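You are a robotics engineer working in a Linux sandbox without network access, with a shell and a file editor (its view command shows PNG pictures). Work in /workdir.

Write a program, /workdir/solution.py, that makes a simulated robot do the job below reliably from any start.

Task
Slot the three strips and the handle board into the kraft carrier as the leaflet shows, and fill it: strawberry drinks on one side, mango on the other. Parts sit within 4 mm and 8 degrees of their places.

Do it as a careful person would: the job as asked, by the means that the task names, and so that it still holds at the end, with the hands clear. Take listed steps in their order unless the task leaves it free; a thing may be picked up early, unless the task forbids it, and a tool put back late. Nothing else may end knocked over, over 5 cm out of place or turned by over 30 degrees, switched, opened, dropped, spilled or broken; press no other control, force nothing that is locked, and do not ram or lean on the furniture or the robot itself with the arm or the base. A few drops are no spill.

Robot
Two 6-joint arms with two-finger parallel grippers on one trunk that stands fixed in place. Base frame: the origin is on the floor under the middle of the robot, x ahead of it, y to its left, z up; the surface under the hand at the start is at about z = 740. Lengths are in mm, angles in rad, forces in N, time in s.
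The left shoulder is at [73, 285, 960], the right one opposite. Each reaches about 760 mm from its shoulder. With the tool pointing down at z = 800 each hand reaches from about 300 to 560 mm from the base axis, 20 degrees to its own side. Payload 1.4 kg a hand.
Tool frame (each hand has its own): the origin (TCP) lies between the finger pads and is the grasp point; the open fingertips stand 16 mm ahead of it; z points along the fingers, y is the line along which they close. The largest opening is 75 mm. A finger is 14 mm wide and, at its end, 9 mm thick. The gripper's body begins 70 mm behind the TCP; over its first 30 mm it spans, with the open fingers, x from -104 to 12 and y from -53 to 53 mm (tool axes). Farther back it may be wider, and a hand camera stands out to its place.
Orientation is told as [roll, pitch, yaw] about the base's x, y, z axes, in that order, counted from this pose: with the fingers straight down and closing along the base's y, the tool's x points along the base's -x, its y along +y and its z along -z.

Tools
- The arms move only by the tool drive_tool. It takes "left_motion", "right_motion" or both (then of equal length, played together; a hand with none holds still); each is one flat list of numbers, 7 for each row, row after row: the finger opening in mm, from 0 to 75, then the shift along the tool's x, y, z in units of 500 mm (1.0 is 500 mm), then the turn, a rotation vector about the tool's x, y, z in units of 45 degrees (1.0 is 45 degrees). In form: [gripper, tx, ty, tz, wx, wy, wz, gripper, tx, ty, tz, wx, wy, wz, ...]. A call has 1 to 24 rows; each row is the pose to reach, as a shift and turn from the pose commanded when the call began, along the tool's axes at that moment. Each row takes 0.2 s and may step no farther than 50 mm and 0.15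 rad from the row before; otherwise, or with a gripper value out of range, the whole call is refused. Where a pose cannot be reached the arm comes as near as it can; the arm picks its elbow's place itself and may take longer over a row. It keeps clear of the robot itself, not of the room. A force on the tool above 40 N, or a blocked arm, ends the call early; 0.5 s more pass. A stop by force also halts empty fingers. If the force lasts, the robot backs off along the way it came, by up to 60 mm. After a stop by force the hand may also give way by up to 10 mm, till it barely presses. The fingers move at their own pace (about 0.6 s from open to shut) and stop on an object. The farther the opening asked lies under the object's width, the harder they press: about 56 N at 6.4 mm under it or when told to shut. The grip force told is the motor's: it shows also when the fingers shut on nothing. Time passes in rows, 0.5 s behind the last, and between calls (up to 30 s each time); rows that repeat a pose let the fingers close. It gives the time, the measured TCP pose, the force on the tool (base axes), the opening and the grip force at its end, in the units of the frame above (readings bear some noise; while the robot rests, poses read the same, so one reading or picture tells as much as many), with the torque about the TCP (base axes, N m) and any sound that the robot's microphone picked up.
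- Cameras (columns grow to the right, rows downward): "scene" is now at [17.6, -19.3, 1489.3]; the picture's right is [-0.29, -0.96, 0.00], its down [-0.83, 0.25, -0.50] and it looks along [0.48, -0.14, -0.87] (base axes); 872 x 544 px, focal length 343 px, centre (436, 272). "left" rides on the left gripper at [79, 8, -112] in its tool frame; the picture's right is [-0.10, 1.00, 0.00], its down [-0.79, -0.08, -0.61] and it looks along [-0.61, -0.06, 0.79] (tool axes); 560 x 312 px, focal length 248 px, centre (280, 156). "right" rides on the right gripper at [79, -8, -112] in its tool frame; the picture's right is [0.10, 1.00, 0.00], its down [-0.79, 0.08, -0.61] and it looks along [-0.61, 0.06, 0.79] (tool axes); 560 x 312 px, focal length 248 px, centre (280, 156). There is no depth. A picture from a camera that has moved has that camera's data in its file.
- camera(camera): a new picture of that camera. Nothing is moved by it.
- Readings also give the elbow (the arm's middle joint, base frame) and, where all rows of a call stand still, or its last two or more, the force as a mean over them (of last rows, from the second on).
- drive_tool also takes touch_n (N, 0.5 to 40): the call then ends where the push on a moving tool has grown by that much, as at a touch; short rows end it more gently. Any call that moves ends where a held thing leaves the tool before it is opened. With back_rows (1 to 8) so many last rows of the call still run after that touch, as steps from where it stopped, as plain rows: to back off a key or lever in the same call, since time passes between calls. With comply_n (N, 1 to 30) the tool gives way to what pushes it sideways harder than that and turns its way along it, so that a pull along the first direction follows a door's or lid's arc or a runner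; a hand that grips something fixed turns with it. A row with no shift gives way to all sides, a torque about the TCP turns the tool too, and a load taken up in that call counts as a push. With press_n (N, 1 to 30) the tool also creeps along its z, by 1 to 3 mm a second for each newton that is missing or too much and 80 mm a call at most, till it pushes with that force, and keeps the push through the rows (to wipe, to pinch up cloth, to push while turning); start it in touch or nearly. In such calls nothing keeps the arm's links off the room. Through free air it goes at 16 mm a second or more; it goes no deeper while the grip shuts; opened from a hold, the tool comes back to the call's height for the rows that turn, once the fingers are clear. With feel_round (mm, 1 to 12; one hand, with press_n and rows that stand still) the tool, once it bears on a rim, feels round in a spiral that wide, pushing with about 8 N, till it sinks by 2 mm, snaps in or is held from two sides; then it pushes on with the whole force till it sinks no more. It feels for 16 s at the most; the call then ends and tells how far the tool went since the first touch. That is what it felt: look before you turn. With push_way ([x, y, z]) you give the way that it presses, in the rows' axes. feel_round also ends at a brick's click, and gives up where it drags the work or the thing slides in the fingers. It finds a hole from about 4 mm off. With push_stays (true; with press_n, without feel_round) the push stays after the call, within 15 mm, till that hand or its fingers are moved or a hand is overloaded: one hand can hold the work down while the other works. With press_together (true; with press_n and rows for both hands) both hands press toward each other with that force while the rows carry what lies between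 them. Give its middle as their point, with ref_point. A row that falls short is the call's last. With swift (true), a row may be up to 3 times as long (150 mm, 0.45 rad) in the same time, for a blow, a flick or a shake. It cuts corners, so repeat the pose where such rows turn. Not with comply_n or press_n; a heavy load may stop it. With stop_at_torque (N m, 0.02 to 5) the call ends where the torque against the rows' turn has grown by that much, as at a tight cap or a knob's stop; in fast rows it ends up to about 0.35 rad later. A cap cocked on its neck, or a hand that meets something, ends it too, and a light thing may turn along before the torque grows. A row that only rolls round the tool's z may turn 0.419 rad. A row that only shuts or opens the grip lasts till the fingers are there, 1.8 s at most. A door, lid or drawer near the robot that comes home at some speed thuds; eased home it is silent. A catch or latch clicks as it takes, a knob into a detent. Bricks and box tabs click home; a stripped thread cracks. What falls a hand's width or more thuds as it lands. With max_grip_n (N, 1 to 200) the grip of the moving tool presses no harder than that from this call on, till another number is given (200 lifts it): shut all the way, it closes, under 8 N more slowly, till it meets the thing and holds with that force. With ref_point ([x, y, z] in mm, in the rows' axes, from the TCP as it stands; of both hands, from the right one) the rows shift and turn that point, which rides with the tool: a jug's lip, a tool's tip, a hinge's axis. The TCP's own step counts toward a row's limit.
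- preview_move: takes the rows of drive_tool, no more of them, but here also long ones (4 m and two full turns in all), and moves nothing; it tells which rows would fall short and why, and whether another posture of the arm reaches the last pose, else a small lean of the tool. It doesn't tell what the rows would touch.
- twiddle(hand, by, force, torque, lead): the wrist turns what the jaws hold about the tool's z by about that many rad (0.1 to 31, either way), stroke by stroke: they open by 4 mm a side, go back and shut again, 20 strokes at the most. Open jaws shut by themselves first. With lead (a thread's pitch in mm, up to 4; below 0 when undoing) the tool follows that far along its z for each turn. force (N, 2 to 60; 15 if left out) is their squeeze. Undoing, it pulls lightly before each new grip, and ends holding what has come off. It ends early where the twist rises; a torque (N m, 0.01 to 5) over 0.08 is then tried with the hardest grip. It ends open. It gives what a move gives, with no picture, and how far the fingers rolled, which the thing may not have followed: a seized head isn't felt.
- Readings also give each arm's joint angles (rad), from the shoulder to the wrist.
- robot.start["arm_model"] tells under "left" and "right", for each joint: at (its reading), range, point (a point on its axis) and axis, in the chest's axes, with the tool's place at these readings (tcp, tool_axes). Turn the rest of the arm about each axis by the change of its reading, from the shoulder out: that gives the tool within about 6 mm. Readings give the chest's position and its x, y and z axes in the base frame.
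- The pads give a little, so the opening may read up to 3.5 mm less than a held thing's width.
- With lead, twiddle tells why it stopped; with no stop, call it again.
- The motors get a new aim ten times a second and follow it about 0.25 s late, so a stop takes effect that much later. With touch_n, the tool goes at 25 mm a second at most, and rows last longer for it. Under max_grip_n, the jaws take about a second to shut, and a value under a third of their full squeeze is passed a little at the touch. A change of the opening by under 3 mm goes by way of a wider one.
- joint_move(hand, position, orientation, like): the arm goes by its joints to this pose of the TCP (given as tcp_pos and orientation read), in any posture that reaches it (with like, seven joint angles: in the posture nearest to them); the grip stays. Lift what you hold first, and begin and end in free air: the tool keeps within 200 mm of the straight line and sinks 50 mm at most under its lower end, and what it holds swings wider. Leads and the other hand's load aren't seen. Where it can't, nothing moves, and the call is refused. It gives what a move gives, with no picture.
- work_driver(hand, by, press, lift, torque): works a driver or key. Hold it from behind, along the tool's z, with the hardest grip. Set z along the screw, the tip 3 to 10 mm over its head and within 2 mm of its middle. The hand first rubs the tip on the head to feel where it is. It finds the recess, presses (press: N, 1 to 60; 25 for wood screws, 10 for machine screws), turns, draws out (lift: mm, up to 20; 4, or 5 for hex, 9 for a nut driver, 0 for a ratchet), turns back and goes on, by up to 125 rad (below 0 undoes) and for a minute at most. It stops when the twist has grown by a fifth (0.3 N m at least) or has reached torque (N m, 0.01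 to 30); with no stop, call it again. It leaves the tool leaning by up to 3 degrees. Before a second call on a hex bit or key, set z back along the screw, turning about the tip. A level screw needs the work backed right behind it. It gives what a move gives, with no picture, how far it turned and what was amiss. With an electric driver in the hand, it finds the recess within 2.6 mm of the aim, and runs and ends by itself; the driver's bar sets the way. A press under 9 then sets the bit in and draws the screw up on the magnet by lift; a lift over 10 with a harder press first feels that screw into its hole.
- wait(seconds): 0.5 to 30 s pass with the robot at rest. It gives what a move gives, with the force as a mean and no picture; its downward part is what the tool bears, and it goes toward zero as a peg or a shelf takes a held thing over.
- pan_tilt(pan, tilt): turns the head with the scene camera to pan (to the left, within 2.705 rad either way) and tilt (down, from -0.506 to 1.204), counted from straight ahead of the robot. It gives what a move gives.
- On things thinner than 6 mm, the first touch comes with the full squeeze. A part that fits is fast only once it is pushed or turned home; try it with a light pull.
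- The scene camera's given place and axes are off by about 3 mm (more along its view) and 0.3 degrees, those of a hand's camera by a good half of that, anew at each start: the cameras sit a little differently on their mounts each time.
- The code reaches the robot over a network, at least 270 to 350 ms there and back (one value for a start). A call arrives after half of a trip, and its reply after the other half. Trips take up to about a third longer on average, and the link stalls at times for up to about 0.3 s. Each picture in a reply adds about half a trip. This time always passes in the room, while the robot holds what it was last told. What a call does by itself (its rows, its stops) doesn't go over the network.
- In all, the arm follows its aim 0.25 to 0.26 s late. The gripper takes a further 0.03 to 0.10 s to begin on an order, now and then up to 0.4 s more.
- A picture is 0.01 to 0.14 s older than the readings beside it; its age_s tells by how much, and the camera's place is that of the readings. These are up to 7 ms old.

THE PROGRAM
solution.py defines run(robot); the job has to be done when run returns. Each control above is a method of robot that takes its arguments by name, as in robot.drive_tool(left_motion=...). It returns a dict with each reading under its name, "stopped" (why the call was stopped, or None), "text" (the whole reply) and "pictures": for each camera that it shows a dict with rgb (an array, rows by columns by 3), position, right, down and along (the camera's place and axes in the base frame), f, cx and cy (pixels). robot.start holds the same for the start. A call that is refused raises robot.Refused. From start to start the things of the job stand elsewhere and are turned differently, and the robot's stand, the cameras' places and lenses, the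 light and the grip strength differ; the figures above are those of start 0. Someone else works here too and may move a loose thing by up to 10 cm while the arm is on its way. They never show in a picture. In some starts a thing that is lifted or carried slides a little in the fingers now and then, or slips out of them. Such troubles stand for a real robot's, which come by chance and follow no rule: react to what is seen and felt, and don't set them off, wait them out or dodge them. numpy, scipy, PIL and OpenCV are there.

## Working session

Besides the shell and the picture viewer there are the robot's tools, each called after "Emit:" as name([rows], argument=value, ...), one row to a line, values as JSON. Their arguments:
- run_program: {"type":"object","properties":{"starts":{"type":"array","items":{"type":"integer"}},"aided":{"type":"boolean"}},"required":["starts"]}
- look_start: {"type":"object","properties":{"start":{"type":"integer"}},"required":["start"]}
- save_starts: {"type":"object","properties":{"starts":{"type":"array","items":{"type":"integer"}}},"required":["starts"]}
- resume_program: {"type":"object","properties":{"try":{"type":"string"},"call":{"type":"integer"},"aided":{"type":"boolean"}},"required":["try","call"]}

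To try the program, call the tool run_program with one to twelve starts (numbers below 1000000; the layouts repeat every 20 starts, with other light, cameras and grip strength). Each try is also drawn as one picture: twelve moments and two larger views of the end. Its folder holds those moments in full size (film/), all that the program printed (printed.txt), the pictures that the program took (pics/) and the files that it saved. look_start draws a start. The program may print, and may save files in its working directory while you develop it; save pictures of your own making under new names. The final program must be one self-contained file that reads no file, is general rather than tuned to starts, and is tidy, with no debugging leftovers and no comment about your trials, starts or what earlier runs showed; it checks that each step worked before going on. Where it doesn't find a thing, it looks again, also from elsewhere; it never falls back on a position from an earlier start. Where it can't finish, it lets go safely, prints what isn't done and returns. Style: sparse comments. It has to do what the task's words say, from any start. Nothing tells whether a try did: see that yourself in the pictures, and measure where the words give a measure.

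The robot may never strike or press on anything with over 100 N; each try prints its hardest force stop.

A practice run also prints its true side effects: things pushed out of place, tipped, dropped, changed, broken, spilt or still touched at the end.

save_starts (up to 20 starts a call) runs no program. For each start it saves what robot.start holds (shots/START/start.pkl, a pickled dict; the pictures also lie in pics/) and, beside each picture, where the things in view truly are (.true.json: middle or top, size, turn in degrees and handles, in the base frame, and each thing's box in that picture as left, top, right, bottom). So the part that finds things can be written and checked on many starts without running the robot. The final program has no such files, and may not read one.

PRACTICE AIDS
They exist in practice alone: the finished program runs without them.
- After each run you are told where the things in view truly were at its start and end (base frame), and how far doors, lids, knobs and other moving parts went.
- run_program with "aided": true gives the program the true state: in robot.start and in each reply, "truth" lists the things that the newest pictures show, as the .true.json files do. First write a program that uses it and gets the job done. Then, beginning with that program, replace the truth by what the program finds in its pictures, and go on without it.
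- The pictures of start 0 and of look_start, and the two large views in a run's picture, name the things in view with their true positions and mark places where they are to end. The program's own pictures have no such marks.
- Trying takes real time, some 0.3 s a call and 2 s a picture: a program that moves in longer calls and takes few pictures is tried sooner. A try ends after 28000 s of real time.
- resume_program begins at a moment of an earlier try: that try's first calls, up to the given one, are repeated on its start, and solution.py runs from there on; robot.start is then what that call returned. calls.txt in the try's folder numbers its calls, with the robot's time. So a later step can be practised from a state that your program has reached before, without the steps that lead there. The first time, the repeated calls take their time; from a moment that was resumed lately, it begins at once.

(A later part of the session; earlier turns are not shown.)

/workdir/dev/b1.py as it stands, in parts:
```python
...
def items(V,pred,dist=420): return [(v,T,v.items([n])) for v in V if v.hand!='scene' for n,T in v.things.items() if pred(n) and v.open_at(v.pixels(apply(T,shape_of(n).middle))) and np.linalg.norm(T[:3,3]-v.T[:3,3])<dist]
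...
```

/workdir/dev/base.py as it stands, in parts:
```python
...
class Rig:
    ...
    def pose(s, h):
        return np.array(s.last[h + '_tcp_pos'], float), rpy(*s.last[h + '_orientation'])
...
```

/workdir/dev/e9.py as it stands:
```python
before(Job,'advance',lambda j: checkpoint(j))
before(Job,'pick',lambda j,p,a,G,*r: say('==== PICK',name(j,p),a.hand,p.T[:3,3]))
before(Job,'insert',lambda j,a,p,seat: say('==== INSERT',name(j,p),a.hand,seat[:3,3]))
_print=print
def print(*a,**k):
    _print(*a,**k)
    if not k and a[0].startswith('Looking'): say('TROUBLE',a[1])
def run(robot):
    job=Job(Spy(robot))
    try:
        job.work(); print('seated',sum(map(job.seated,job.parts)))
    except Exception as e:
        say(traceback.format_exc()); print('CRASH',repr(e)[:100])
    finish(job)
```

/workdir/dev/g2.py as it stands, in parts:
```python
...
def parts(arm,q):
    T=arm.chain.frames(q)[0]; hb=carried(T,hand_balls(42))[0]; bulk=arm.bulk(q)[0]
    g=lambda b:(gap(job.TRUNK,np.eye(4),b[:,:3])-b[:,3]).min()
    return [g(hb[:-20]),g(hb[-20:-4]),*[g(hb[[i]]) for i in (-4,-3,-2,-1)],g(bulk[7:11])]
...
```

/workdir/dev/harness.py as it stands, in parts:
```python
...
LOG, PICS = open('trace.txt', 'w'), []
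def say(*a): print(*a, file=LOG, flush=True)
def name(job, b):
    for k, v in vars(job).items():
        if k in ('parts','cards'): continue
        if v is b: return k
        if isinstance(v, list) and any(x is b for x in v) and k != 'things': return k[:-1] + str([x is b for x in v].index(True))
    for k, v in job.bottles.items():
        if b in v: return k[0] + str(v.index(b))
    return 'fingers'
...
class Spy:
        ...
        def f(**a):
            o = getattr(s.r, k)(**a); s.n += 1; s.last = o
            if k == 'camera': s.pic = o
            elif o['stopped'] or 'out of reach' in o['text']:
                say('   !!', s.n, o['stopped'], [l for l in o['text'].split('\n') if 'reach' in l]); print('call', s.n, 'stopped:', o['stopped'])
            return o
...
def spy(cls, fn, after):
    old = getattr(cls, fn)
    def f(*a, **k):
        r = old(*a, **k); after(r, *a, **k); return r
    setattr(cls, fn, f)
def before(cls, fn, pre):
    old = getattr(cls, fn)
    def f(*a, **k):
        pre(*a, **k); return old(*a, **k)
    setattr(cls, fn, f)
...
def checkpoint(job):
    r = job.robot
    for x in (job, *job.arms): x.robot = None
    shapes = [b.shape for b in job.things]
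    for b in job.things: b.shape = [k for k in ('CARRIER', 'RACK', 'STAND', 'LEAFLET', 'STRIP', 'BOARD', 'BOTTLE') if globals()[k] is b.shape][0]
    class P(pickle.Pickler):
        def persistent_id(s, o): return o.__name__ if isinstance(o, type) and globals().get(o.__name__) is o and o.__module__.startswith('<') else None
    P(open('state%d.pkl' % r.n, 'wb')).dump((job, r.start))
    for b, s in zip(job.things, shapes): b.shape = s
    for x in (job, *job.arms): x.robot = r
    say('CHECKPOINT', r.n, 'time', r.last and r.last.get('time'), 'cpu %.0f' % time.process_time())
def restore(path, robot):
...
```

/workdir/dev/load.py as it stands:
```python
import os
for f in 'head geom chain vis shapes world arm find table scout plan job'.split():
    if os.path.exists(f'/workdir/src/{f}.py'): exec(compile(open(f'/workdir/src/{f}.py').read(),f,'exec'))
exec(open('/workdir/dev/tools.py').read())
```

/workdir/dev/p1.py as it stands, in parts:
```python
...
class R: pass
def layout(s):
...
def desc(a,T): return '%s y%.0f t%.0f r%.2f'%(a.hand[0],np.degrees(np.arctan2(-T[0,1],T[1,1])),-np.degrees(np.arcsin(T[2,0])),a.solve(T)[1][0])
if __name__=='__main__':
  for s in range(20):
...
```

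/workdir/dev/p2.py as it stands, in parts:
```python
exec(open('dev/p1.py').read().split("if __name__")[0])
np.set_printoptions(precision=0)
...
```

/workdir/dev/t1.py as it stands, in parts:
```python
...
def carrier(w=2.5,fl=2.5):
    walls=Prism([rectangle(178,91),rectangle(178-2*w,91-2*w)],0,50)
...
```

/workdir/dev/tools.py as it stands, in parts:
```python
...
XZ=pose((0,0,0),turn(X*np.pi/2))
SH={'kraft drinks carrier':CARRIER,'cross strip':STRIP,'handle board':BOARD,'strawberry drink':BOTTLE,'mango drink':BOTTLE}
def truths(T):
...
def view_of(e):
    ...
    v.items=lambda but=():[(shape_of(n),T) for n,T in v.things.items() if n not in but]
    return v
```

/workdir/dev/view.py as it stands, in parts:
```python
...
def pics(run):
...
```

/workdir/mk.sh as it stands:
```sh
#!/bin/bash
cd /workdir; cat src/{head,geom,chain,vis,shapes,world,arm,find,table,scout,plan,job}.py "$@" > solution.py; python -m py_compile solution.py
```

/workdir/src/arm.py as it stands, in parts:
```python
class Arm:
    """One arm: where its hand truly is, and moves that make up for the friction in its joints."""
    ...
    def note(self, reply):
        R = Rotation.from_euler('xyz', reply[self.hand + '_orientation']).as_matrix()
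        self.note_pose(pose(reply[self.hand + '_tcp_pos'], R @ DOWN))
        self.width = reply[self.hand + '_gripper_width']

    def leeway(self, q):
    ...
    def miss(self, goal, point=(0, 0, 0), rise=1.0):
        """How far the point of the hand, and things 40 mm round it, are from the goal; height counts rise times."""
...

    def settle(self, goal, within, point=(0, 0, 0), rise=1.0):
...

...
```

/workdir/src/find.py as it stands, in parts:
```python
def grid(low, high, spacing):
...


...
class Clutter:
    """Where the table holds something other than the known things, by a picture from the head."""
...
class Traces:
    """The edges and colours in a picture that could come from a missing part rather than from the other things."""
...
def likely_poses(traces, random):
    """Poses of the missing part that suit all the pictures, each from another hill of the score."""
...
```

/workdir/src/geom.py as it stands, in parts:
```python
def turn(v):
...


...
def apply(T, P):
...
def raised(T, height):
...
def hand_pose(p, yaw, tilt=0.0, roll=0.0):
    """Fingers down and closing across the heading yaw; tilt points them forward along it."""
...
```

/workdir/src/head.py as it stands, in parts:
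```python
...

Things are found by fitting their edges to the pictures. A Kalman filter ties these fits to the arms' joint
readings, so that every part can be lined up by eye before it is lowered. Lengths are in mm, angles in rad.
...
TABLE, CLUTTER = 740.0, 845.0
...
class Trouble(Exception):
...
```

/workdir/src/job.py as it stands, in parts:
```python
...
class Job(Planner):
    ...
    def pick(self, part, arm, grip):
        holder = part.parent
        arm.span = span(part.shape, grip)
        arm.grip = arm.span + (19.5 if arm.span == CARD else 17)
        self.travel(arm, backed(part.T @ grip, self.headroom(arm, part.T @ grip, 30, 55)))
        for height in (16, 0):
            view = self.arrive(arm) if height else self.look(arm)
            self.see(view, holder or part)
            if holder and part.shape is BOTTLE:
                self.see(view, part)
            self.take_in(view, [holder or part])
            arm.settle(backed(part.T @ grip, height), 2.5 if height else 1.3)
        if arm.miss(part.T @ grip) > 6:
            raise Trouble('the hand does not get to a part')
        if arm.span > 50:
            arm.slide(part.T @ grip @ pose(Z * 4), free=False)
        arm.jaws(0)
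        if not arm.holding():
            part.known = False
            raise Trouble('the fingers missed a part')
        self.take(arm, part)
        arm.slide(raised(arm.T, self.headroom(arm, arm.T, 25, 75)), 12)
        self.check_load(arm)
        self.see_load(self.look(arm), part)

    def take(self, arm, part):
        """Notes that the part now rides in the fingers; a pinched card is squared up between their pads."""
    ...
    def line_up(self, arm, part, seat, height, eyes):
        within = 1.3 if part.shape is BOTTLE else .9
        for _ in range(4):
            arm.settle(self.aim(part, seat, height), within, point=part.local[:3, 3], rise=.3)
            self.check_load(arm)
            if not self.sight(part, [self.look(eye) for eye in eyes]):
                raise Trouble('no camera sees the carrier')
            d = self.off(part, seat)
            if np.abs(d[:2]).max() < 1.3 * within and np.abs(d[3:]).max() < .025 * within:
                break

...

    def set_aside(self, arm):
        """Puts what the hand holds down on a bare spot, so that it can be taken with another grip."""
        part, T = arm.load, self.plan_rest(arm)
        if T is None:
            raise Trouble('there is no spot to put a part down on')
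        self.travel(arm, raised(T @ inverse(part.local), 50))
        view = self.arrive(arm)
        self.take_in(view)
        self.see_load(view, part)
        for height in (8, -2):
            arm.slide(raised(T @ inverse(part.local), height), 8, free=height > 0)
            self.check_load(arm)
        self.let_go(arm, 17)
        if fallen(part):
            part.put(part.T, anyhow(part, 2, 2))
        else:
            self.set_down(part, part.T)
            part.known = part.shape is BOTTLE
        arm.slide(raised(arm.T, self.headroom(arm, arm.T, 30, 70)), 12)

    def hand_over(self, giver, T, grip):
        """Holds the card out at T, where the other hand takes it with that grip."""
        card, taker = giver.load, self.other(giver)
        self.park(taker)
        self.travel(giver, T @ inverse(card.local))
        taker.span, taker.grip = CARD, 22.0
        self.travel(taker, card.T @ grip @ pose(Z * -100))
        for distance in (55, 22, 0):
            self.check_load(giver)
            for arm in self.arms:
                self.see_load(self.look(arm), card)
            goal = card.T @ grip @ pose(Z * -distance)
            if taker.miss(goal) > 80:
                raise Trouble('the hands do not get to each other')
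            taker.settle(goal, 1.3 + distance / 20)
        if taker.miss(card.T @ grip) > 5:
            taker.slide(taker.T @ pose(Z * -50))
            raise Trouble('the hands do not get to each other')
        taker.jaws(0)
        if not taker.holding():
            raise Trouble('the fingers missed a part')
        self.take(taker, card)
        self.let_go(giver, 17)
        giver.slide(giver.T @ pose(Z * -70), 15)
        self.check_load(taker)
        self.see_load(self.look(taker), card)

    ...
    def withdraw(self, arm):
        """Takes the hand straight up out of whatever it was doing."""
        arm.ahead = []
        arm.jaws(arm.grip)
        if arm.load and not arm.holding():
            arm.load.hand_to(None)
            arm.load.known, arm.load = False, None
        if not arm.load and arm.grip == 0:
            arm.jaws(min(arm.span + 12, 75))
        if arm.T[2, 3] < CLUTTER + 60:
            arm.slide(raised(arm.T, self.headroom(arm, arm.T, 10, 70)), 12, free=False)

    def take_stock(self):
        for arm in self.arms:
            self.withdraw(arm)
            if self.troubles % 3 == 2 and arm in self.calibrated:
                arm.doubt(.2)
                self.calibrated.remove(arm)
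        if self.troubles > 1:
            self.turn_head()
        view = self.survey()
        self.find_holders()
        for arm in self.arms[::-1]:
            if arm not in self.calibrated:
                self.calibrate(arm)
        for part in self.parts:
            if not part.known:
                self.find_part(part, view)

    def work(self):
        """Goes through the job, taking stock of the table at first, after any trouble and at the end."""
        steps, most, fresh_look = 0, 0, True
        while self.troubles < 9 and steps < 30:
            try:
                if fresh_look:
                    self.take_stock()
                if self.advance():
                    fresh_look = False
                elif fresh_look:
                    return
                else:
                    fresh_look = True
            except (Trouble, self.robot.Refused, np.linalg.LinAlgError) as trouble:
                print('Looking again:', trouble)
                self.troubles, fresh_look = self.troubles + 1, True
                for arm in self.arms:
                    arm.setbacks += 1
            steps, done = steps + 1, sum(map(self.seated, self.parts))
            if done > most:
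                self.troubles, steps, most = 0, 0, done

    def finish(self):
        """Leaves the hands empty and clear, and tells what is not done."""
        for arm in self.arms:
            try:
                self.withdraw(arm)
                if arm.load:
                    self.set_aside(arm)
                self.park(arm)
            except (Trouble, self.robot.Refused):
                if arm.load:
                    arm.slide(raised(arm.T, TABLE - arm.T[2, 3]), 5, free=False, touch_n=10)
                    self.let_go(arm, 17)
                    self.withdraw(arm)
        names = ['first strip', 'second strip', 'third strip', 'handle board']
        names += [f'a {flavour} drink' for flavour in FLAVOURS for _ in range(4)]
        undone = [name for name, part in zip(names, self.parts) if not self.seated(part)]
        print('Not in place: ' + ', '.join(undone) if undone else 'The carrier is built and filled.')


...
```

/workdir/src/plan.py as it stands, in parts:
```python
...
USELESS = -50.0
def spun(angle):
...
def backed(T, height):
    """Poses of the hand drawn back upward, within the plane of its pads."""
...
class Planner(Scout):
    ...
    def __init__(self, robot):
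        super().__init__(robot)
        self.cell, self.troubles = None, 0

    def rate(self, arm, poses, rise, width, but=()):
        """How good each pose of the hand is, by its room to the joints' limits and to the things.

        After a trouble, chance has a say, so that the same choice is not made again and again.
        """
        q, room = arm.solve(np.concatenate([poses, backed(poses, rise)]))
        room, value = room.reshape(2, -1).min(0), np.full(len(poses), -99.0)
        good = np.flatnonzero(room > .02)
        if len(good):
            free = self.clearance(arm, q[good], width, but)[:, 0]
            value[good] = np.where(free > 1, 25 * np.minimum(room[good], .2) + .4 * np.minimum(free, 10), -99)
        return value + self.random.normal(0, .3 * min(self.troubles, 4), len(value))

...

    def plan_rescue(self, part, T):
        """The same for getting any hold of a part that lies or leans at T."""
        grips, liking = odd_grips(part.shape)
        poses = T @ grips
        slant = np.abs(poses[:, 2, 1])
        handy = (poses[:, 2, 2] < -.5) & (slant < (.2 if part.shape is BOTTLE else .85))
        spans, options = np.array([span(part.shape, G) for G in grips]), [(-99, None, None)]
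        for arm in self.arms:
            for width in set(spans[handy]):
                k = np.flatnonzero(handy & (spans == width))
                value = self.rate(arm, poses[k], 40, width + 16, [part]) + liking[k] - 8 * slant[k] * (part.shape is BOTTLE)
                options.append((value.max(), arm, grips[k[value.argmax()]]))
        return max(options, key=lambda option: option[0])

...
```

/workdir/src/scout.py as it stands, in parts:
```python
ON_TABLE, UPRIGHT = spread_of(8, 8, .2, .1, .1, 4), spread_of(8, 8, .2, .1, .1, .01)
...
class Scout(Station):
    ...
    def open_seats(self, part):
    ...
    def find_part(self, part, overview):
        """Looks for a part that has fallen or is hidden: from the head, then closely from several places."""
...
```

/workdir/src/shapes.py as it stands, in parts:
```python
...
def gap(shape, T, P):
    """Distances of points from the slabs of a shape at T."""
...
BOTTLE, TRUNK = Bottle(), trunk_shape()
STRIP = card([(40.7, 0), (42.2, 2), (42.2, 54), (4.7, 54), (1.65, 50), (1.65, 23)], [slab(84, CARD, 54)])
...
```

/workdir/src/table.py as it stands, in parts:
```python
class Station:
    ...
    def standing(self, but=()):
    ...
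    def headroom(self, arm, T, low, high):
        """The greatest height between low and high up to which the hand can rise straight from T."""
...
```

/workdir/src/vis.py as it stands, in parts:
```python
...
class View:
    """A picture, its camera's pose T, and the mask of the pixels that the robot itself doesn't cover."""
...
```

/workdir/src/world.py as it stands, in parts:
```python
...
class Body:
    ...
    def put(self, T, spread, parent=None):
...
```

View /workdir/tmp/a.png

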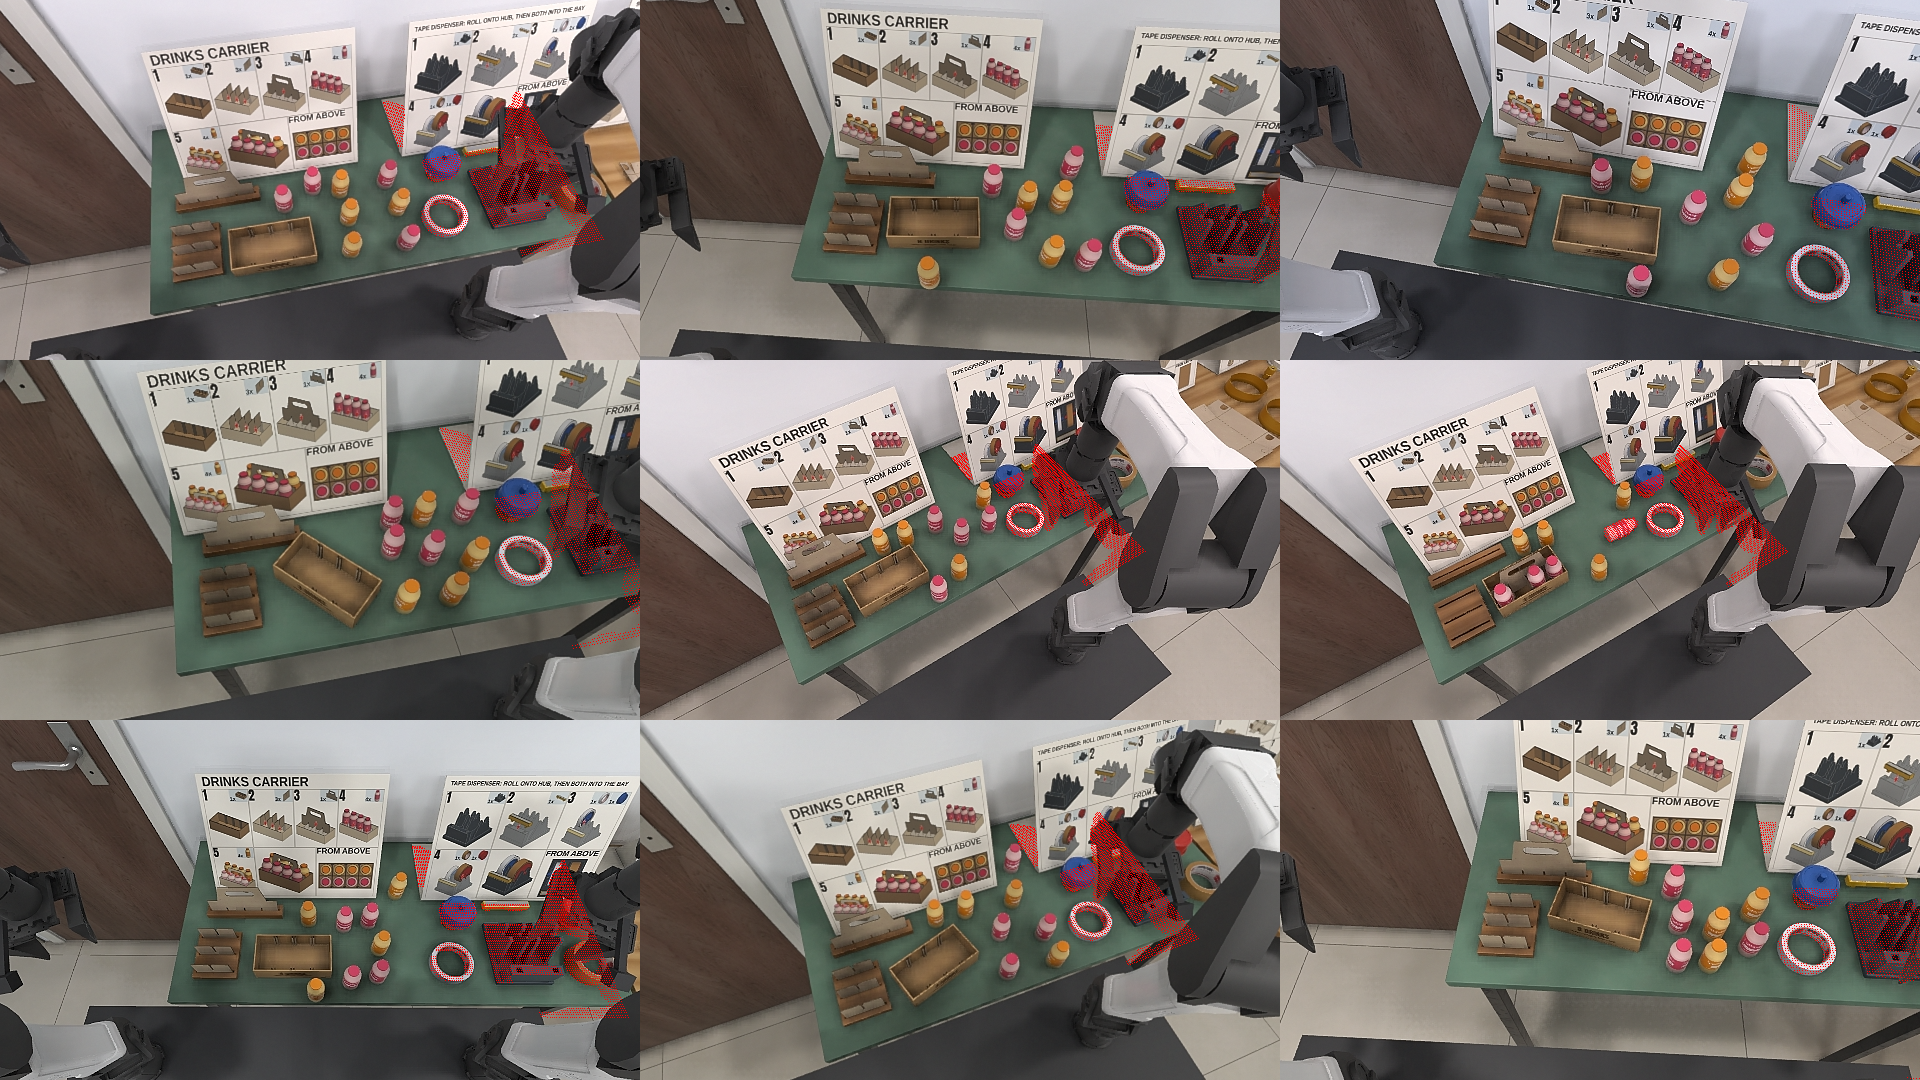

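```bash
cd /workdir; python - <<'E'
def sub(p,a,b,n=1):
    s=open(p).read(); assert s.count(a)>=1,(p,a); open(p,'w').write(s.replace(a,b))
sub('src/arm.py','''        for _ in range(4):
            if self.miss(goal, point, rise) < within or not self.slide(goal):
                break
''','''        """Brings the hand to the goal as nearly as it goes; returns whether nothing held it up."""
        for _ in range(4):
            if self.miss(goal, point, rise) < within:
                break
            if not self.slide(goal) or self.lift > 4.5 and self.T[2, 3] > goal[2, 3] + 2.5:
                return False
        return True
''')
sub('src/arm.py',"        self.width = reply[self.hand + '_gripper_width']\n","        self.width, self.lift = reply[self.hand + '_gripper_width'], reply[self.hand + '_wrist_force'][2]\n")
sub('src/job.py','''            arm.settle(backed(part.T @ grip, height), 2.5 if height else 1.3)
        if arm.miss(part.T @ grip) > 6:
            raise Trouble('the hand does not get to a part')
''','''            goal = backed(part.T @ grip, height)
            if not arm.settle(goal, 2.5 if height else 1.3) or arm.miss(goal) > 6 + height / 4:
                self.snags.append(part.T @ grip)
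                raise Trouble('the hand does not get to a part')
''')
sub('src/job.py','''            part.known = False
            raise Trouble('the fingers missed a part')
        self.take(arm, part)
''','''            self.snags.append(part.T @ grip)
            part.known = False
            raise Trouble('the fingers missed a part')
        self.take(arm, part)
''')
sub('src/job.py','''        if arm.T[2, 3] < CLUTTER + 60:
            arm.slide(raised(arm.T, self.headroom(arm, arm.T, 10, 70)), 12, free=False)
''','''        if arm.T[2, 3] < CLUTTER + 60:
            above = raised(arm.T, self.headroom(arm, arm.T, 10, np.clip(CLUTTER + 30 - arm.T[2, 3], 70, 130)))
            if arm.slide(above, 12):
                arm.settle(above, 8)
''')
sub('src/job.py','''                self.find_part(part, view)
''','''                self.find_part(part, view)
        self.clutter = Clutter(view, self.standing())
''')
sub('src/job.py',"self.troubles, steps, most = 0, 0, done","self.troubles, self.snags, steps, most = 0, [], 0, done")
sub('src/plan.py',"self.cell, self.troubles = None, 0","self.cell, self.troubles, self.snags = None, 0, []")
sub('src/plan.py','''        After a trouble, chance has a say, so that the same choice is not made again and again.
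''','''        Poses like those that have failed count less, and after a trouble chance has a say too.
''')
sub('src/plan.py','''        return value + self.random.normal(0, .3''','''        for snag in self.snags:
            value -= 8 * (np.linalg.norm((poses - snag)[:, :3] * (1, 1, 1, 1 / 40), axis=(1, 2)) < .8)
        return value + self.random.normal(0, .3''')
E
cat > dev/drop.py <<'E'
DROP=dict(p=.45,kinds='SBb',phases=('lift','travel','hover'),seed=0,most=99)
class Dropper:
    def __init__(s): s.plan=None; s.phase=None; s.n=0; s.rng=None
D=Dropper()
def _arm_pick(j,p,a,G):
    if D.rng is None: D.rng=np.random.default_rng(int(abs(j.robot.start['left_tcp_pos'][0])*10)+DROP['seed'])
    kind='b' if p.shape is BOTTLE else 'S' if p.shape is STRIP else 'B'
    D.phase='lift'; D.plan=None
    if kind in DROP['kinds'] and not getattr(p,'dropped',0) and D.n<DROP['most'] and D.rng.random()<DROP['p']: D.plan=(D.rng.choice(DROP['phases']),D.rng.uniform(.15,.95))
before(Job,'pick',_arm_pick)
before(Job,'deliver',lambda j,a: setattr(D,'phase','travel'))
before(Job,'line_up',lambda j,*a: setattr(D,'phase','late'))
_slide=Arm.slide
def slide(arm,*a,**k):
    if arm.load and D.phase=='travel': D.phase='hover'
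    return _slide(arm,*a,**k)
Arm.slide=slide
_send=Arm.send
def send(arm,aims,**k):
    if arm.load and D.plan and D.plan[0]==D.phase and len(aims)>=2 and arm.grip==0:
        r=arm.robot; at=min(int(D.plan[1]*len(aims)),len(aims)-1); say('DROP',D.plan,at,len(aims)); print('inject',D.plan[0],'call',r.n); D.plan=None; D.n+=1; arm.load.dropped=1
        aims=np.vstack([aims,[aims[-1]]*6]); count=[0]
        class W:
            def drive_tool(s,**a):
                key=arm.hand+'_motion'; rows=np.reshape(a[key],(-1,7))
                for row in rows:
                    if at<=count[0]<at+4: row[0]=min(75,arm.span+22)
                    count[0]+=1
                return r.drive_tool(**dict(a,**{key:rows.ravel().tolist()}))
        arm.robot=W()
        try: return _send(arm,aims,**k)
        finally: arm.robot=r
    return _send(arm,aims,**k)
Arm.send=send
E
cat >> dev/harness.py <<'E'
FALLS=[]
_find_fallen=find_fallen
def find_fallen(views,shape,tint,others,guesses,random):
    t0=time.process_time(); f=_find_fallen(views,shape,tint,others,guesses,random)
    key=lambda s:[k for k in ('CARRIER','RACK','STAND','LEAFLET','STRIP','BOARD','BOTTLE','TRUNK') if globals()[k] is s][0]
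    FALLS.append(dict(looks=[[e is v.entry for e in PICS].index(True) for v in views],Ts=[v.T for v in views],shape=key(shape),tint=tint,others=[(key(s),T) for s,T in others],guesses=list(guesses),T=f.T))
    pickle.dump(FALLS,open('falls.pkl','wb')); m=apply(f.T,shape.middle)
    want={'BOTTLE':tint,'STRIP':'cross strip','BOARD':'handle board'}[key(shape)]
    near=min([np.linalg.norm(m-t['centre']) for v in views for t in v.entry['truth'] or [] if t['name'].startswith(want)]+[999])
    say('  FALLEN',key(shape),tint,len(views),m,'axis',f.T[:3,2],'%.2f/%d'%(f.share,f.count),'truth off %.0f'%near,'cpu %.0f'%(time.process_time()-t0)); return f
before(Job,'set_aside',lambda j,a: say('==== ASIDE',name(j,a.load),a.hand))
before(Job,'hand_over',lambda j,a,T,G: say('==== HANDOVER',name(j,a.load),a.hand,T[:3,3]))
spy(Job,'plan_rescue',lambda r,j,p,T: T is not p.local or say('  rescue %.1f'%r[0],r[1] and r[1].hand,r[2] is not None and r[2][:3,3]))
E
python - <<'E'
exec(open('/workdir/dev/load.py').read())
for run,i,tint,true in (('015_start9',91,'mango',(479,-197,759)),('023_start25',76,'strawberry',(433,-355,759))):
    P=pics('/workdir/runs/'+run); v=view_of(P[i]); v.camera=None
    others=[(TRUNK,np.eye(4))]+[o for o in v.items() if o[1][2,3]<800]; t0=time.time()
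    for T in likely_poses([Traces(v,BOTTLE,tint,others)],np.random.default_rng(0))[:5]: print(apply(T,BOTTLE.middle),T[:3,2])
    t0=time.time(); f=find_fallen([v],BOTTLE,tint,others,[],np.random.default_rng(0)); print('->',apply(f.T,BOTTLE.middle),f.T[:3,2],f.share,true,time.time()-t0)
E
```

```text
[ 468.48 -199.17  762.68] [0.99 0.07 0.11]
[ 458.11 -195.19  778.44] [0.99 0.07 0.08]
[ 442.6  -189.68  800.75] [1.   0.03 0.05]
[ 447.87 -192.08  789.84] [ 1.   -0.01 -0.07]
[ 433.66 -185.32  811.49] [ 1.   -0.   -0.07]
-> [ 448.54 -191.52  789.68] [ 1.   -0.   -0.07] 0.7780112053808002 (479, -197, 759) 7.136378526687622
[ 438.32 -356.58  757.84] [-0.01 -1.   -0.03]
[ 430.49 -350.57  770.08] [-0.01 -1.   -0.05]
[ 424.37 -344.62  782.51] [ 0.01 -1.   -0.06]
[ 416.51 -338.11  795.89] [ 0.04 -1.   -0.04]
[ 436.22 -350.08  760.34] [ 0.13  0.99 -0.1 ]
-> [ 439.38 -355.94  758.2 ] [-0.01 -1.   -0.02] 0.949168273108878 (433, -355, 759) 6.646562337875366
```

```bash
cd /workdir; echo "DROP.update(p=.7,kinds='b')" > dev/cfg.py; ./mk.sh dev/harness.py dev/drop.py dev/cfg.py dev/e9.py
```

```text
(no output)
```

Emit:
run_program(starts=[25], aided=true)

```text
start 25: the program ran to its end; ended at 1758 s after 608 calls; force stops 0; side effects: drinks strawberry1 on the floor; picture: runs/024_start25/film.png
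truly, at the start (base frame, mm): kraft drinks carrier middle [413.0, -79.0, 765.0], turned -87.0 degrees; cross strip middle [370.0, 85.0, 771.0], turned -90.0 degrees; cross strip middle [415.0, 85.0, 771.0], turned -90.0 degrees; cross strip middle [460.0, 85.0, 771.0], turned -90.0 degrees; handle board middle [537.0, 30.0, 798.0], turned -90.0 degrees; strawberry drink middle [323.0, -170.0, 782.0], turned -68.0 degrees; strawberry drink middle [428.0, -378.0, 782.0], turned 72.0 degrees; strawberry drink middle [431.0, -297.0, 782.0], turned -31.0 degrees; strawberry drink middle [500.0, -259.0, 782.0], turned 124.0 degrees; mango drink middle [347.0, -239.0, 782.0], turned 72.0 degrees; mango drink middle [509.0, -110.0, 782.0], turned 12.0 degrees; mango drink middle [499.0, -173.0, 782.0], turned -97.0 degrees; double-sided tape roll middle [395.0, -475.0, 752.0], turned -90.0 degrees; narrow hub middle [515.0, -500.0, 793.0], turned -90.0 degrees; leaflet middle [663.0, -87.0, 873.0], turned -87.0 degrees; tape dispenser middle [424.0, -640.0, 785.0], turned -90.0 degrees
truly, at the end (base frame, mm): kraft drinks carrier middle [415.0, -76.0, 765.0], turned -87.0 degrees; cross strip middle [415.0, -75.0, 771.0], turned -177.0 degrees; cross strip middle [417.0, -119.0, 771.0], turned -177.0 degrees; handle board middle [414.0, -75.0, 798.0], turned -86.0 degrees; strawberry drink middle [762.0, 1014.0, 19.0], turned 9.0 degrees; strawberry drink middle [392.0, -54.0, 786.0], turned 36.0 degrees; strawberry drink middle [390.0, -12.0, 786.0], turned -108.0 degrees; strawberry drink middle [398.0, -140.0, 786.0], turned -105.0 degrees; mango drink middle [434.0, -10.0, 786.0], turned 95.0 degrees; mango drink middle [439.0, -138.0, 786.0], turned 17.0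 degrees; mango drink middle [525.0, -106.0, 759.0], turned 115.0 degrees; mango drink middle [436.0, -96.0, 786.0], turned 24.0 degrees; leaflet middle [664.0, -87.0, 873.0], turned -87.0 degrees; double-sided tape roll middle [395.0, -475.0, 752.0], turned -90.0 degrees; narrow hub middle [515.0, -500.0, 793.0], turned -90.0 degrees; tape dispenser middle [424.0, -640.0, 785.0], turned -90.0 degrees
truly, parts that move: light switch rocker turns from -7 (shut) to 7 (open) degrees: 7 at the start, 7 to 7 on the way, 7 at the end
inject travel call 164
Looking again: a part slipped out of the fingers
inject lift call 181
Looking again: a part slipped out of the fingers
inject hover call 213
Looking again: a part slipped out of the fingers
inject hover call 238
Looking again: a part slipped out of the fingers
inject travel call 367
Looking again: a part slipped out of the fingers
inject travel call 470
Looking again: a part slipped out of the fingers
Looking again: the next part is not to be seen, or out of reach
Looking again: the next part is not to be seen, or out of reach
Looking again: the next part is not to be seen, or out of reach
Looking again: the next part is not to be seen, or out of reach
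Looking again: the next part is not to be seen, or out of reach
Looking again: the next part is not to be seen, or out of reach
Looking again: the next part is not to be seen, or out of reach
Looking again: the next part is not to be seen, or out of reach
Looking again: the next part is not to be seen, or out of reach
seated 10
```

```bash
cd /workdir; cat > dev/st.sh <<'E'
#!/bin/bash
for d in /workdir/runs/$1*; do echo "## ${d##*/}"; grep -E '^(====|TROUBLE|DROP|  FALLEN|  rescue|Traceback|[A-Za-z]*Error)| look .* scene' $d/trace.txt | awk '/ look /{l=$2;next} /FALLEN/{print $0,"@"l;next} {print}' | sed -e 's/  */ /g' -e 's/==== //' -e "s/np.str_//" | cut -c1-140 | awk '/^(PICK|INSERT)/{printf "%s %s %s; ",$1,$2,substr($3,1,1);next}{print}'; echo; done
E
chmod +x dev/st.sh; dev/st.sh 024
```

```text
## 024_start25
PICK strip0 l; INSERT strip0 l; PICK strip1 r; INSERT strip1 r; PICK strip2 r; INSERT strip2 r; PICK board l; INSERT board l; PICK s2 r; INSERT s2 r; DROP (('travel'), 0.2283600464415543) 6 29
TROUBLE a part slipped out of the fingers
 FALLEN BOTTLE strawberry 1 [ 476.4 -260.5 792.3] axis [ 0.1 -1. -0.1] 0.83/28 truth off 37 cpu 7 @49
 FALLEN BOTTLE strawberry 2 [ 498.4 -273.7 758.5] axis [-0. -1. -0.] 0.92/78 truth off 11 cpu 11 @49
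PICK s0 r; DROP (('lift'), 0.5474725876626865) 4 8
TROUBLE a part slipped out of the fingers
 FALLEN BOTTLE strawberry 1 [ 498.8 -273.3 758.6] axis [-0. -1. -0.] 0.93/28 truth off 12 cpu 7 @53
 FALLEN BOTTLE strawberry 2 [ 497.5 -273.2 759.2] axis [-0. -1. -0.] 0.87/75 truth off 11 cpu 9 @53
PICK s1 l; INSERT s1 l; DROP (('hover'), 0.24156547299325107) 1 5
TROUBLE a part slipped out of the fingers
 FALLEN BOTTLE strawberry 1 [ 468.7 -254. 804. ] axis [ 0.1 -1. -0.1] 0.84/33 truth off 53 cpu 6 @61
 FALLEN BOTTLE strawberry 2 [ 498.1 -273.2 758.9] axis [-0. -1. -0.] 0.91/81 truth off 11 cpu 9 @61
 FALLEN BOTTLE strawberry 1 [ 457.7 -247.5 819.7] axis [ 0.1 -1. -0.2] 0.77/36 truth off 68 cpu 7 @61
 FALLEN BOTTLE strawberry 2 [ 479.2 -261.4 790.2] axis [ 0. -1. -0.1] 0.33/68 truth off 35 cpu 10 @61
 FALLEN BOTTLE strawberry 3 [ 497.9 -273. 758.9] axis [-0. -1. -0.] 0.86/58 truth off 11 cpu 11 @61
PICK s3 r; INSERT s3 r; DROP (('hover'), 0.3677668751451949) 1 5
TROUBLE a part slipped out of the fingers
 FALLEN BOTTLE strawberry 1 [ 366.1 -203.3 786.6] axis [ 0.9 -0.5 -0. ] 0.87/34 truth off 29 cpu 7 @69
 FALLEN BOTTLE strawberry 2 [ 380.6 -210.7 759.7] axis [ 0.9 -0.5 -0. ] 0.90/54 truth off 11 cpu 8 @69
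 FALLEN BOTTLE strawberry 1 [ 476.8 -258.9 792.2] axis [ 0. -1. -0.1] 0.87/29 truth off 38 cpu 6 @69
 FALLEN BOTTLE strawberry 2 [ 498. -272.8 759. ] axis [-0. -1. -0.] 0.88/65 truth off 11 cpu 7 @69
 FALLEN BOTTLE strawberry 1 [ 356.8 -198.7 803. ] axis [ 0.9 -0.5 -0.1] 0.82/32 truth off 48 cpu 6 @69
 FALLEN BOTTLE strawberry 2 [ 345.5 -193.8 826.3] axis [ 0.9 -0.4 -0.1] 0.30/96 truth off 74 cpu 9 @69
 FALLEN BOTTLE strawberry 3 [ 361.5 -202.1 795.1] axis [ 0.9 -0.5 -0.1] 0.16/47 truth off 38 cpu 12 @69
 FALLEN BOTTLE strawberry 4 [ 499.4 -272.7 758.5] axis [-0. -1. -0.] 0.82/54 truth off 12 cpu 12 @69
PICK s0 r; INSERT s0 r;  rescue -93.5 left [ 0. 6.9 89.8]
 rescue -0.5 right [ 0. 3. 42.]
PICK s2 r; ASIDE s2 right
 rescue 8.9 right [ 1.8 9.9 87.3]
PICK s2 r; INSERT s2 r; PICK m0 r; INSERT m0 r; PICK m1 r; INSERT m1 r; DROP (('travel'), 0.45061185640753765) 3 8
TROUBLE a part slipped out of the fingers
 FALLEN BOTTLE strawberry 1 [ 380.8 -211.4 758.8] axis [ 0.9 -0.5 -0. ] 0.92/31 truth off 11 cpu 6 @108
 FALLEN BOTTLE strawberry 2 [ 380.1 -211. 760.4] axis [ 0.9 -0.5 -0. ] 0.89/76 truth off 10 cpu 8 @108
 FALLEN BOTTLE strawberry 1 [ 359. -199.9 799.7] axis [ 0.9 -0.5 -0.1] 0.85/32 truth off 44 cpu 7 @108
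 FALLEN BOTTLE strawberry 2 [ 380.1 -211.4 760. ] axis [ 0.9 -0.5 -0. ] 0.93/76 truth off 10 cpu 11 @108
 rescue -0.9 right [ 3. 0.5 42. ]
PICK s1 r; ASIDE s1 right
 rescue 14.6 right [ 9.9 1.8 87.3]
PICK s1 r; INSERT s1 r; PICK m1 r; INSERT m1 r; PICK m2 r; INSERT m2 r; DROP (('travel'), 0.306986127422857) 2 8
TROUBLE a part slipped out of the fingers
 FALLEN BOTTLE strawberry 1 [383.5 -42.7 844.7] axis [0.3 0.8 0.6] 0.47/39 truth off 60 cpu 7 @136
 FALLEN BOTTLE strawberry 2 [430.8 -11.5 781.8] axis [-0.4 -0.1 -0.9] 0.58/30 truth off 41 cpu 7 @136
 FALLEN BOTTLE mango 1 [ 516.1 -107.4 767.9] axis [ 0.9 0.3 -0.4] 0.66/36 truth off 13 cpu 6 @136
 FALLEN BOTTLE mango 2 [ 529.8 -106.4 764.3] axis [-0.9 -0.4 0. ] 0.54/68 truth off 7 cpu 8 @136
 FALLEN BOTTLE mango 3 [ 533.3 -102.8 762.8] axis [ 0.9 0.4 -0.1] 0.79/82 truth off 10 cpu 9 @136
PICK m3 r; INSERT m3 r;  rescue -93.3 left [ 0. 6.9 89.8]
TROUBLE the next part is not to be seen, or out of reach
 FALLEN BOTTLE mango 1 [517.7 -95.5 794.2] axis [ 0.9 0.3 -0.2] 0.67/34 truth off 37 cpu 7 @149
 FALLEN BOTTLE mango 2 [ 533.7 -102.6 760.9] axis [0.9 0.5 0. ] 0.57/79 truth off 10 cpu 13 @149
 rescue -92.7 right [ 1.2 6.8 89.8]
TROUBLE the next part is not to be seen, or out of reach
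 FALLEN BOTTLE mango 1 [507.4 -95.8 799.2] axis [ 0.9 0.3 -0.2] 0.69/31 truth off 45 cpu 6 @151
 FALLEN BOTTLE mango 2 [ 534.4 -102.8 764. ] axis [0.9 0.4 0.1] 0.62/68 truth off 11 cpu 10 @151
 rescue -92.4 right [ 7.2 6. 88.5]
TROUBLE the next part is not to be seen, or out of reach
 FALLEN BOTTLE mango 1 [ 521.8 -104.6 766.5] axis [-0.9 -0.4 0.2] 0.80/28 truth off 8 cpu 8 @155
 FALLEN BOTTLE mango 2 [ 534.5 -102.3 760.8] axis [ 0.9 0.4 -0. ] 0.83/73 truth off 10 cpu 11 @155
 rescue -92.2 left [ 0. 8.2 89.3]
TROUBLE the next part is not to be seen, or out of reach
 FALLEN BOTTLE mango 1 [513.3 -98. 787.9] axis [ 0.9 0.4 -0. ] 0.86/32 truth off 32 cpu 8 @157
 FALLEN BOTTLE mango 2 [ 532.9 -101.2 761.6] axis [ 0.9 0.4 -0. ] 0.82/76 truth off 10 cpu 9 @157
 rescue -91.1 right [-5.3 6.3 89.3]
TROUBLE the next part is not to be seen, or out of reach
 FALLEN BOTTLE mango 1 [ 531.6 -101.1 763. ] axis [0.9 0.5 0. ] 0.79/26 truth off 9 cpu 6 @159
 FALLEN BOTTLE mango 2 [ 526.1 -100.5 769.8] axis [ 0.9 0.4 -0.1] 0.61/77 truth off 12 cpu 9 @159
 rescue -91.5 right [-6. 3.5 89.8]
TROUBLE the next part is not to be seen, or out of reach
 FALLEN BOTTLE mango 1 [ 530.7 -100.6 763.7] axis [0.9 0.5 0. ] 0.82/28 truth off 9 cpu 8 @163
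 FALLEN BOTTLE mango 2 [ 533.3 -100.7 760.3] axis [ 0.9 0.4 -0. ] 0.89/75 truth off 10 cpu 10 @163
 rescue -92.7 left [ 0. 9.3 88.5]
TROUBLE the next part is not to be seen, or out of reach
 FALLEN BOTTLE mango 1 [523.8 -98.2 771.8] axis [ 0.9 0.4 -0. ] 0.89/32 truth off 15 cpu 9 @165
 FALLEN BOTTLE mango 2 [ 524.3 -104.7 762.5] axis [-0.9 -0.4 0.2] 0.44/84 truth off 4 cpu 9 @165
 FALLEN BOTTLE mango 3 [ 531.4 -102. 763.3] axis [0.9 0.4 0. ] 0.00/0 truth off 9 cpu 7 @165
 FALLEN BOTTLE mango 4 [ 531.6 -101.4 762.8] axis [0.9 0.4 0. ] 0.00/0 truth off 9 cpu 12 @165
 FALLEN BOTTLE mango 5 [ 523.7 -104.6 762. ] axis [-0.9 -0.4 0. ] 0.54/50 truth off 4 cpu 13 @165
TROUBLE the next part is not to be seen, or out of reach
 FALLEN BOTTLE mango 1 [ 527.6 -100.9 767.2] axis [0.9 0.5 0. ] 0.85/28 truth off 10 cpu 6 @171
 FALLEN BOTTLE mango 2 [531.7 -99.9 763.1] axis [ 0.9 0.4 -0. ] 0.80/68 truth off 10 cpu 8 @171
 rescue -91.0 left [ 0. 10.1 87.3]
TROUBLE the next part is not to be seen, or out of reach
```

```bash
cd /workdir; cat > dev/q1.py <<'E'
exec(open('dev/p1.py').read().split("if __name__")[0])
rng=np.random.default_rng(1)
def scene(s,k):
    j=layout(s)
    if 'cl%d'%s not in globals():
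        v=View(j.robot.start['pictures']['scene']); globals()['cl%d'%s]=c=Clutter(v,j.standing()); S=grid(c.LOW,c.HIGH,5); y0=j.board.T[1,3]
        cells=((c.distances.ravel()==0)&(S[:,1]<y0-440)).reshape(c.distances.shape).astype(np.uint8); c.distances=cv2.distanceTransform(1-cells,cv2.DIST_L2,5)*5
    j.clutter=globals()['cl%d'%s]
    for p in j.parts[:k]: p.put(j.open_seats(p)[rng.integers(len(j.open_seats(p)))],ON_TABLE,j.carrier)
    return j,j.parts[k]
def lying(j,p,sig=55):
    o=p.T[:2,3]; x0=j.board.T[0,3] if j.board.parent is None else j.stand.T[0,3]
    while True:
        xy=o+(j.carrier.T[:2,3]-o)*rng.random()**3+rng.normal(0,sig,2); R=turn(Z*rng.uniform(0,6.3))@turn(X*np.pi/2*rng.choice([-1,1])); m=np.r_[xy,TABLE+(19.2 if p.shape is BOTTLE else 1.25)]; T=pose(m-R@p.shape.middle,R)
        P=apply(T,p.shape.balls[:,:3])
        if xy[0]>x0-235 and min(gap(s,A,P).min() for s,A in j.standing([p]))>p.shape.balls[0,3]-1 and j.clutter.gap(P).min()>p.shape.balls[0,3]-1: return T
if __name__=='__main__':
    res=[]; t0=time.time(); lo,hi=map(int,sys.argv[1:3])
    for n in range(int(sys.argv[3])):
        j,p=scene(n%20,rng.integers(lo,hi)); T=lying(j,p); p.put(T,ON_TABLE); v,a,G=j.plan_rescue(p,T); res.append(v)
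        if v<USELESS: print(n%20,apply(T,p.shape.middle).round(),T[:2,2].round(1),'leaflet x %.0f'%j.leaflets[0].T[0,3],'carrier',j.carrier.T[:2,3].round())
    res=np.array(res); print('none %.2f direct %.2f'%((res<USELESS).mean(),(res>5).mean()),'%.1f s each'%((time.time()-t0)/len(res)))
E
python dev/q1.py 4 12 120
```

```text
0 [ 526. -154.  759.] [0.9 0.5] leaflet x 575 carrier [392. -45.]
2 [ 489. -242.  759.] [-1.  -0.2] leaflet x 575 carrier [423.  74.]
3 [ 335. -182.  759.] [-0.8 -0.6] leaflet x 472 carrier [306.  44.]
4 [ 413. -212.  759.] [ 0.8 -0.6] leaflet x 528 carrier [369. -96.]
5 [ 513. -178.  759.] [1.  0.1] leaflet x 575 carrier [413. -79.]
6 [421.  56. 759.] [ 0.9 -0.3] leaflet x 478 carrier [305.  50.]
8 [544. -58. 759.] [-0.1  1. ] leaflet x 575 carrier [442.  13.]
10 [ 575. -356.  759.] [-1.  -0.3] leaflet x 474 carrier [314. -85.]
11 [ 503. -221.  759.] [0.2 1. ] leaflet x 574 carrier [402. -19.]
12 [ 216. -362.  759.] [-0.4  0.9] leaflet x 482 carrier [261. -89.]
14 [ 271. -407.  759.] [-1.   0.2] leaflet x 480 carrier [ 309. -100.]
15 [ 283. -223.  759.] [ 0.6 -0.8] leaflet x 470 carrier [291. -92.]
0 [ 495. -172.  759.] [-0.5 -0.9] leaflet x 575 carrier [392. -45.]
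3 [224. -11. 759.] [-0.2  1. ] leaflet x 472 carrier [306.  44.]
7 [ 510. -313.  759.] [-0.9  0.4] leaflet x 468 carrier [320. -19.]
13 [ 276. -277.  759.] [ 0.6 -0.8] leaflet x 524 carrier [318. -33.]
18 [ 301. -288.  759.] [ 1. -0.] leaflet x 468 carrier [300. -39.]
1 [319. -99. 759.] [-1.  -0.1] leaflet x 482 carrier [290.  20.]
4 [ 512. -383.  759.] [-1. -0.] leaflet x 528 carrier [369. -96.]
5 [ 401. -374.  759.] [ 0.8 -0.6] leaflet x 575 carrier [413. -79.]
6 [266. -77. 759.] [-1.   0.1] leaflet x 478 carrier [305.  50.]
16 [431. -76. 759.] [0.4 0.9] leaflet x 575 carrier [385.  74.]
17 [ 362. -121.  759.] [ 1.  -0.2] leaflet x 528 carrier [414.  14.]
18 [ 311. -275.  759.] [ 0.3 -0.9] leaflet x 468 carrier [300. -39.]
7 [ 248. -150.  759.] [ 0.8 -0.6] leaflet x 468 carrier [320. -19.]
9 [ 441. -335.  759.] [ 0.9 -0.4] leaflet x 522 carrier [374.   8.]
10 [ 312. -229.  759.] [-0.9 -0.5] leaflet x 474 carrier [314. -85.]
13 [ 326. -270.  759.] [0.9 0.4] leaflet x 524 carrier [318. -33.]
15 [ 468. -369.  759.] [-0.8 -0.6] leaflet x 470 carrier [291. -92.]
17 [450. -77. 759.] [1. 0.] leaflet x 528 carrier [414.  14.]
0 [ 411. -305.  759.] [1.  0.2] leaflet x 575 carrier [392. -45.]
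3 [214. -29. 759.] [-0.2 -1. ] leaflet x 472 carrier [306.  44.]
4 [ 321. -213.  759.] [-1.   0.3] leaflet x 528 carrier [369. -96.]
6 [ 207. -187.  759.] [-0.1 -1. ] leaflet x 478 carrier [305.  50.]
11 [441.  99. 759.] [ 1.  -0.2] leaflet x 574 carrier [402. -19.]
12 [ 257. -292.  759.] [ 0.6 -0.8] leaflet x 482 carrier [261. -89.]
15 [ 317. -254.  759.] [ 0.6 -0.8] leaflet x 470 carrier [291. -92.]
19 [529. -75. 759.] [-1.   0.1] leaflet x 625 carrier [430. -55.]
3 [419.  50. 759.] [-0.9 -0.5] leaflet x 472 carrier [306.  44.]
6 [ 444. -150.  759.] [-0. -1.] leaflet x 478 carrier [305.  50.]
7 [ 399. -380.  759.] [-1.  -0.3] leaflet x 468 carrier [320. -19.]
10 [ 270. -255.  759.] [-0.8 -0.6] leaflet x 474 carrier [314. -85.]
15 [ 337. -393.  759.] [-0.8 -0.6] leaflet x 470 carrier [291. -92.]
16 [504.  41. 759.] [ 1.  -0.1] leaflet x 575 carrier [385.  74.]
18 [ 399. -191.  759.] [-0.5 -0.9] leaflet x 468 carrier [300. -39.]
none 0.38 direct 0.07 0.3 s each
```

```bash
cd /workdir; cat > dev/q2.py <<'E'
exec(open('dev/q1.py').read().split("if __name__")[0])
def family(T,n,skew,slant):
    h=rng.uniform(8,56,n); t=np.radians(rng.uniform(40,140,n)); sk=rng.uniform(-skew,skew,n); sl=rng.uniform(-slant,slant,n); out=[]
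    up=T[2,:3]; a0=np.arctan2(-up[1],-up[0])
    for k in range(n):
        flip=rng.integers(2)
        out.append(spun(a0+sl[k]+np.pi*flip)@pose(Z*h[k])@pose(R=turn(X*sk[k]))@hand_pose((0,0,0),0,t[k]*(1-2*flip))@pose(Z*-rng.uniform(3,10)))
    return np.array(out),np.c_[h,t,sk,sl]
res=[]
for n in range(80):
    j,p=scene(n%20,rng.integers(4,12)); T=lying(j,p); p.put(T,ON_TABLE); row=[]
    for late in (0,1):
        if late:
            for b in j.parts[4:]:
                if b is not p and b.parent is None: b.put(j.open_seats(b)[0],ON_TABLE,j.carrier)
        row.append(j.plan_rescue(p,T)[0]>USELESS)
        for skew,slant in ((0,0),(0,.4),(.45,.4)):
            G,par=family(T,600,skew,slant); row.append(any(j.rate(a,T@G,40,38.4+12+30*skew,[p]).max()>USELESS for a in j.arms))
    res.append(row)
    if not any(row): print(n%20,apply(T,p.shape.middle).round(),T[:2,2].round(1),'leaflet x %.0f'%j.leaflets[0].T[0,3],'carrier',j.carrier.T[:2,3].round())
res=np.array(res); print(res.mean(0),(res[:,:4]|res[:,4:]).mean(0))
E
time python dev/q2.py
```

```text
Traceback (most recent call last):
  File "/workdir/dev/q2.py", line 1, in <module>
    exec(open('dev/q1.py').read().split("if __name__")[0])
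    ~~~~^^^^^^^^^^^^^^^^^^^^^^^^^^^^^^^^^^^^^^^^^^^^^^^^^^
  File "<string>", line 1
    exec(open('dev/p1.py').read().split("
                                        ^
SyntaxError: unterminated string literal (detected at line 1)

real	0m0.129s
user	0m0.062s
sys	0m0.007s
```

```bash
cd /workdir; sed -i "1s/.*/exec(open('dev\/q1.py').read().rsplit('if __name__',1)[0])/" dev/q2.py; time python dev/q2.py
```

```text
3 [379.  43. 759.] [-0.  1.] leaflet x 472 carrier [306.  44.]
13 [ 324. -154.  759.] [-1.  -0.2] leaflet x 524 carrier [318. -33.]
[0.65 0.89 0.96 0.94 0.86 0.96 0.96 0.96] [0.88 0.96 0.97 0.96]
real	5m47.271s
user	5m54.654s
sys	0m4.773s
```

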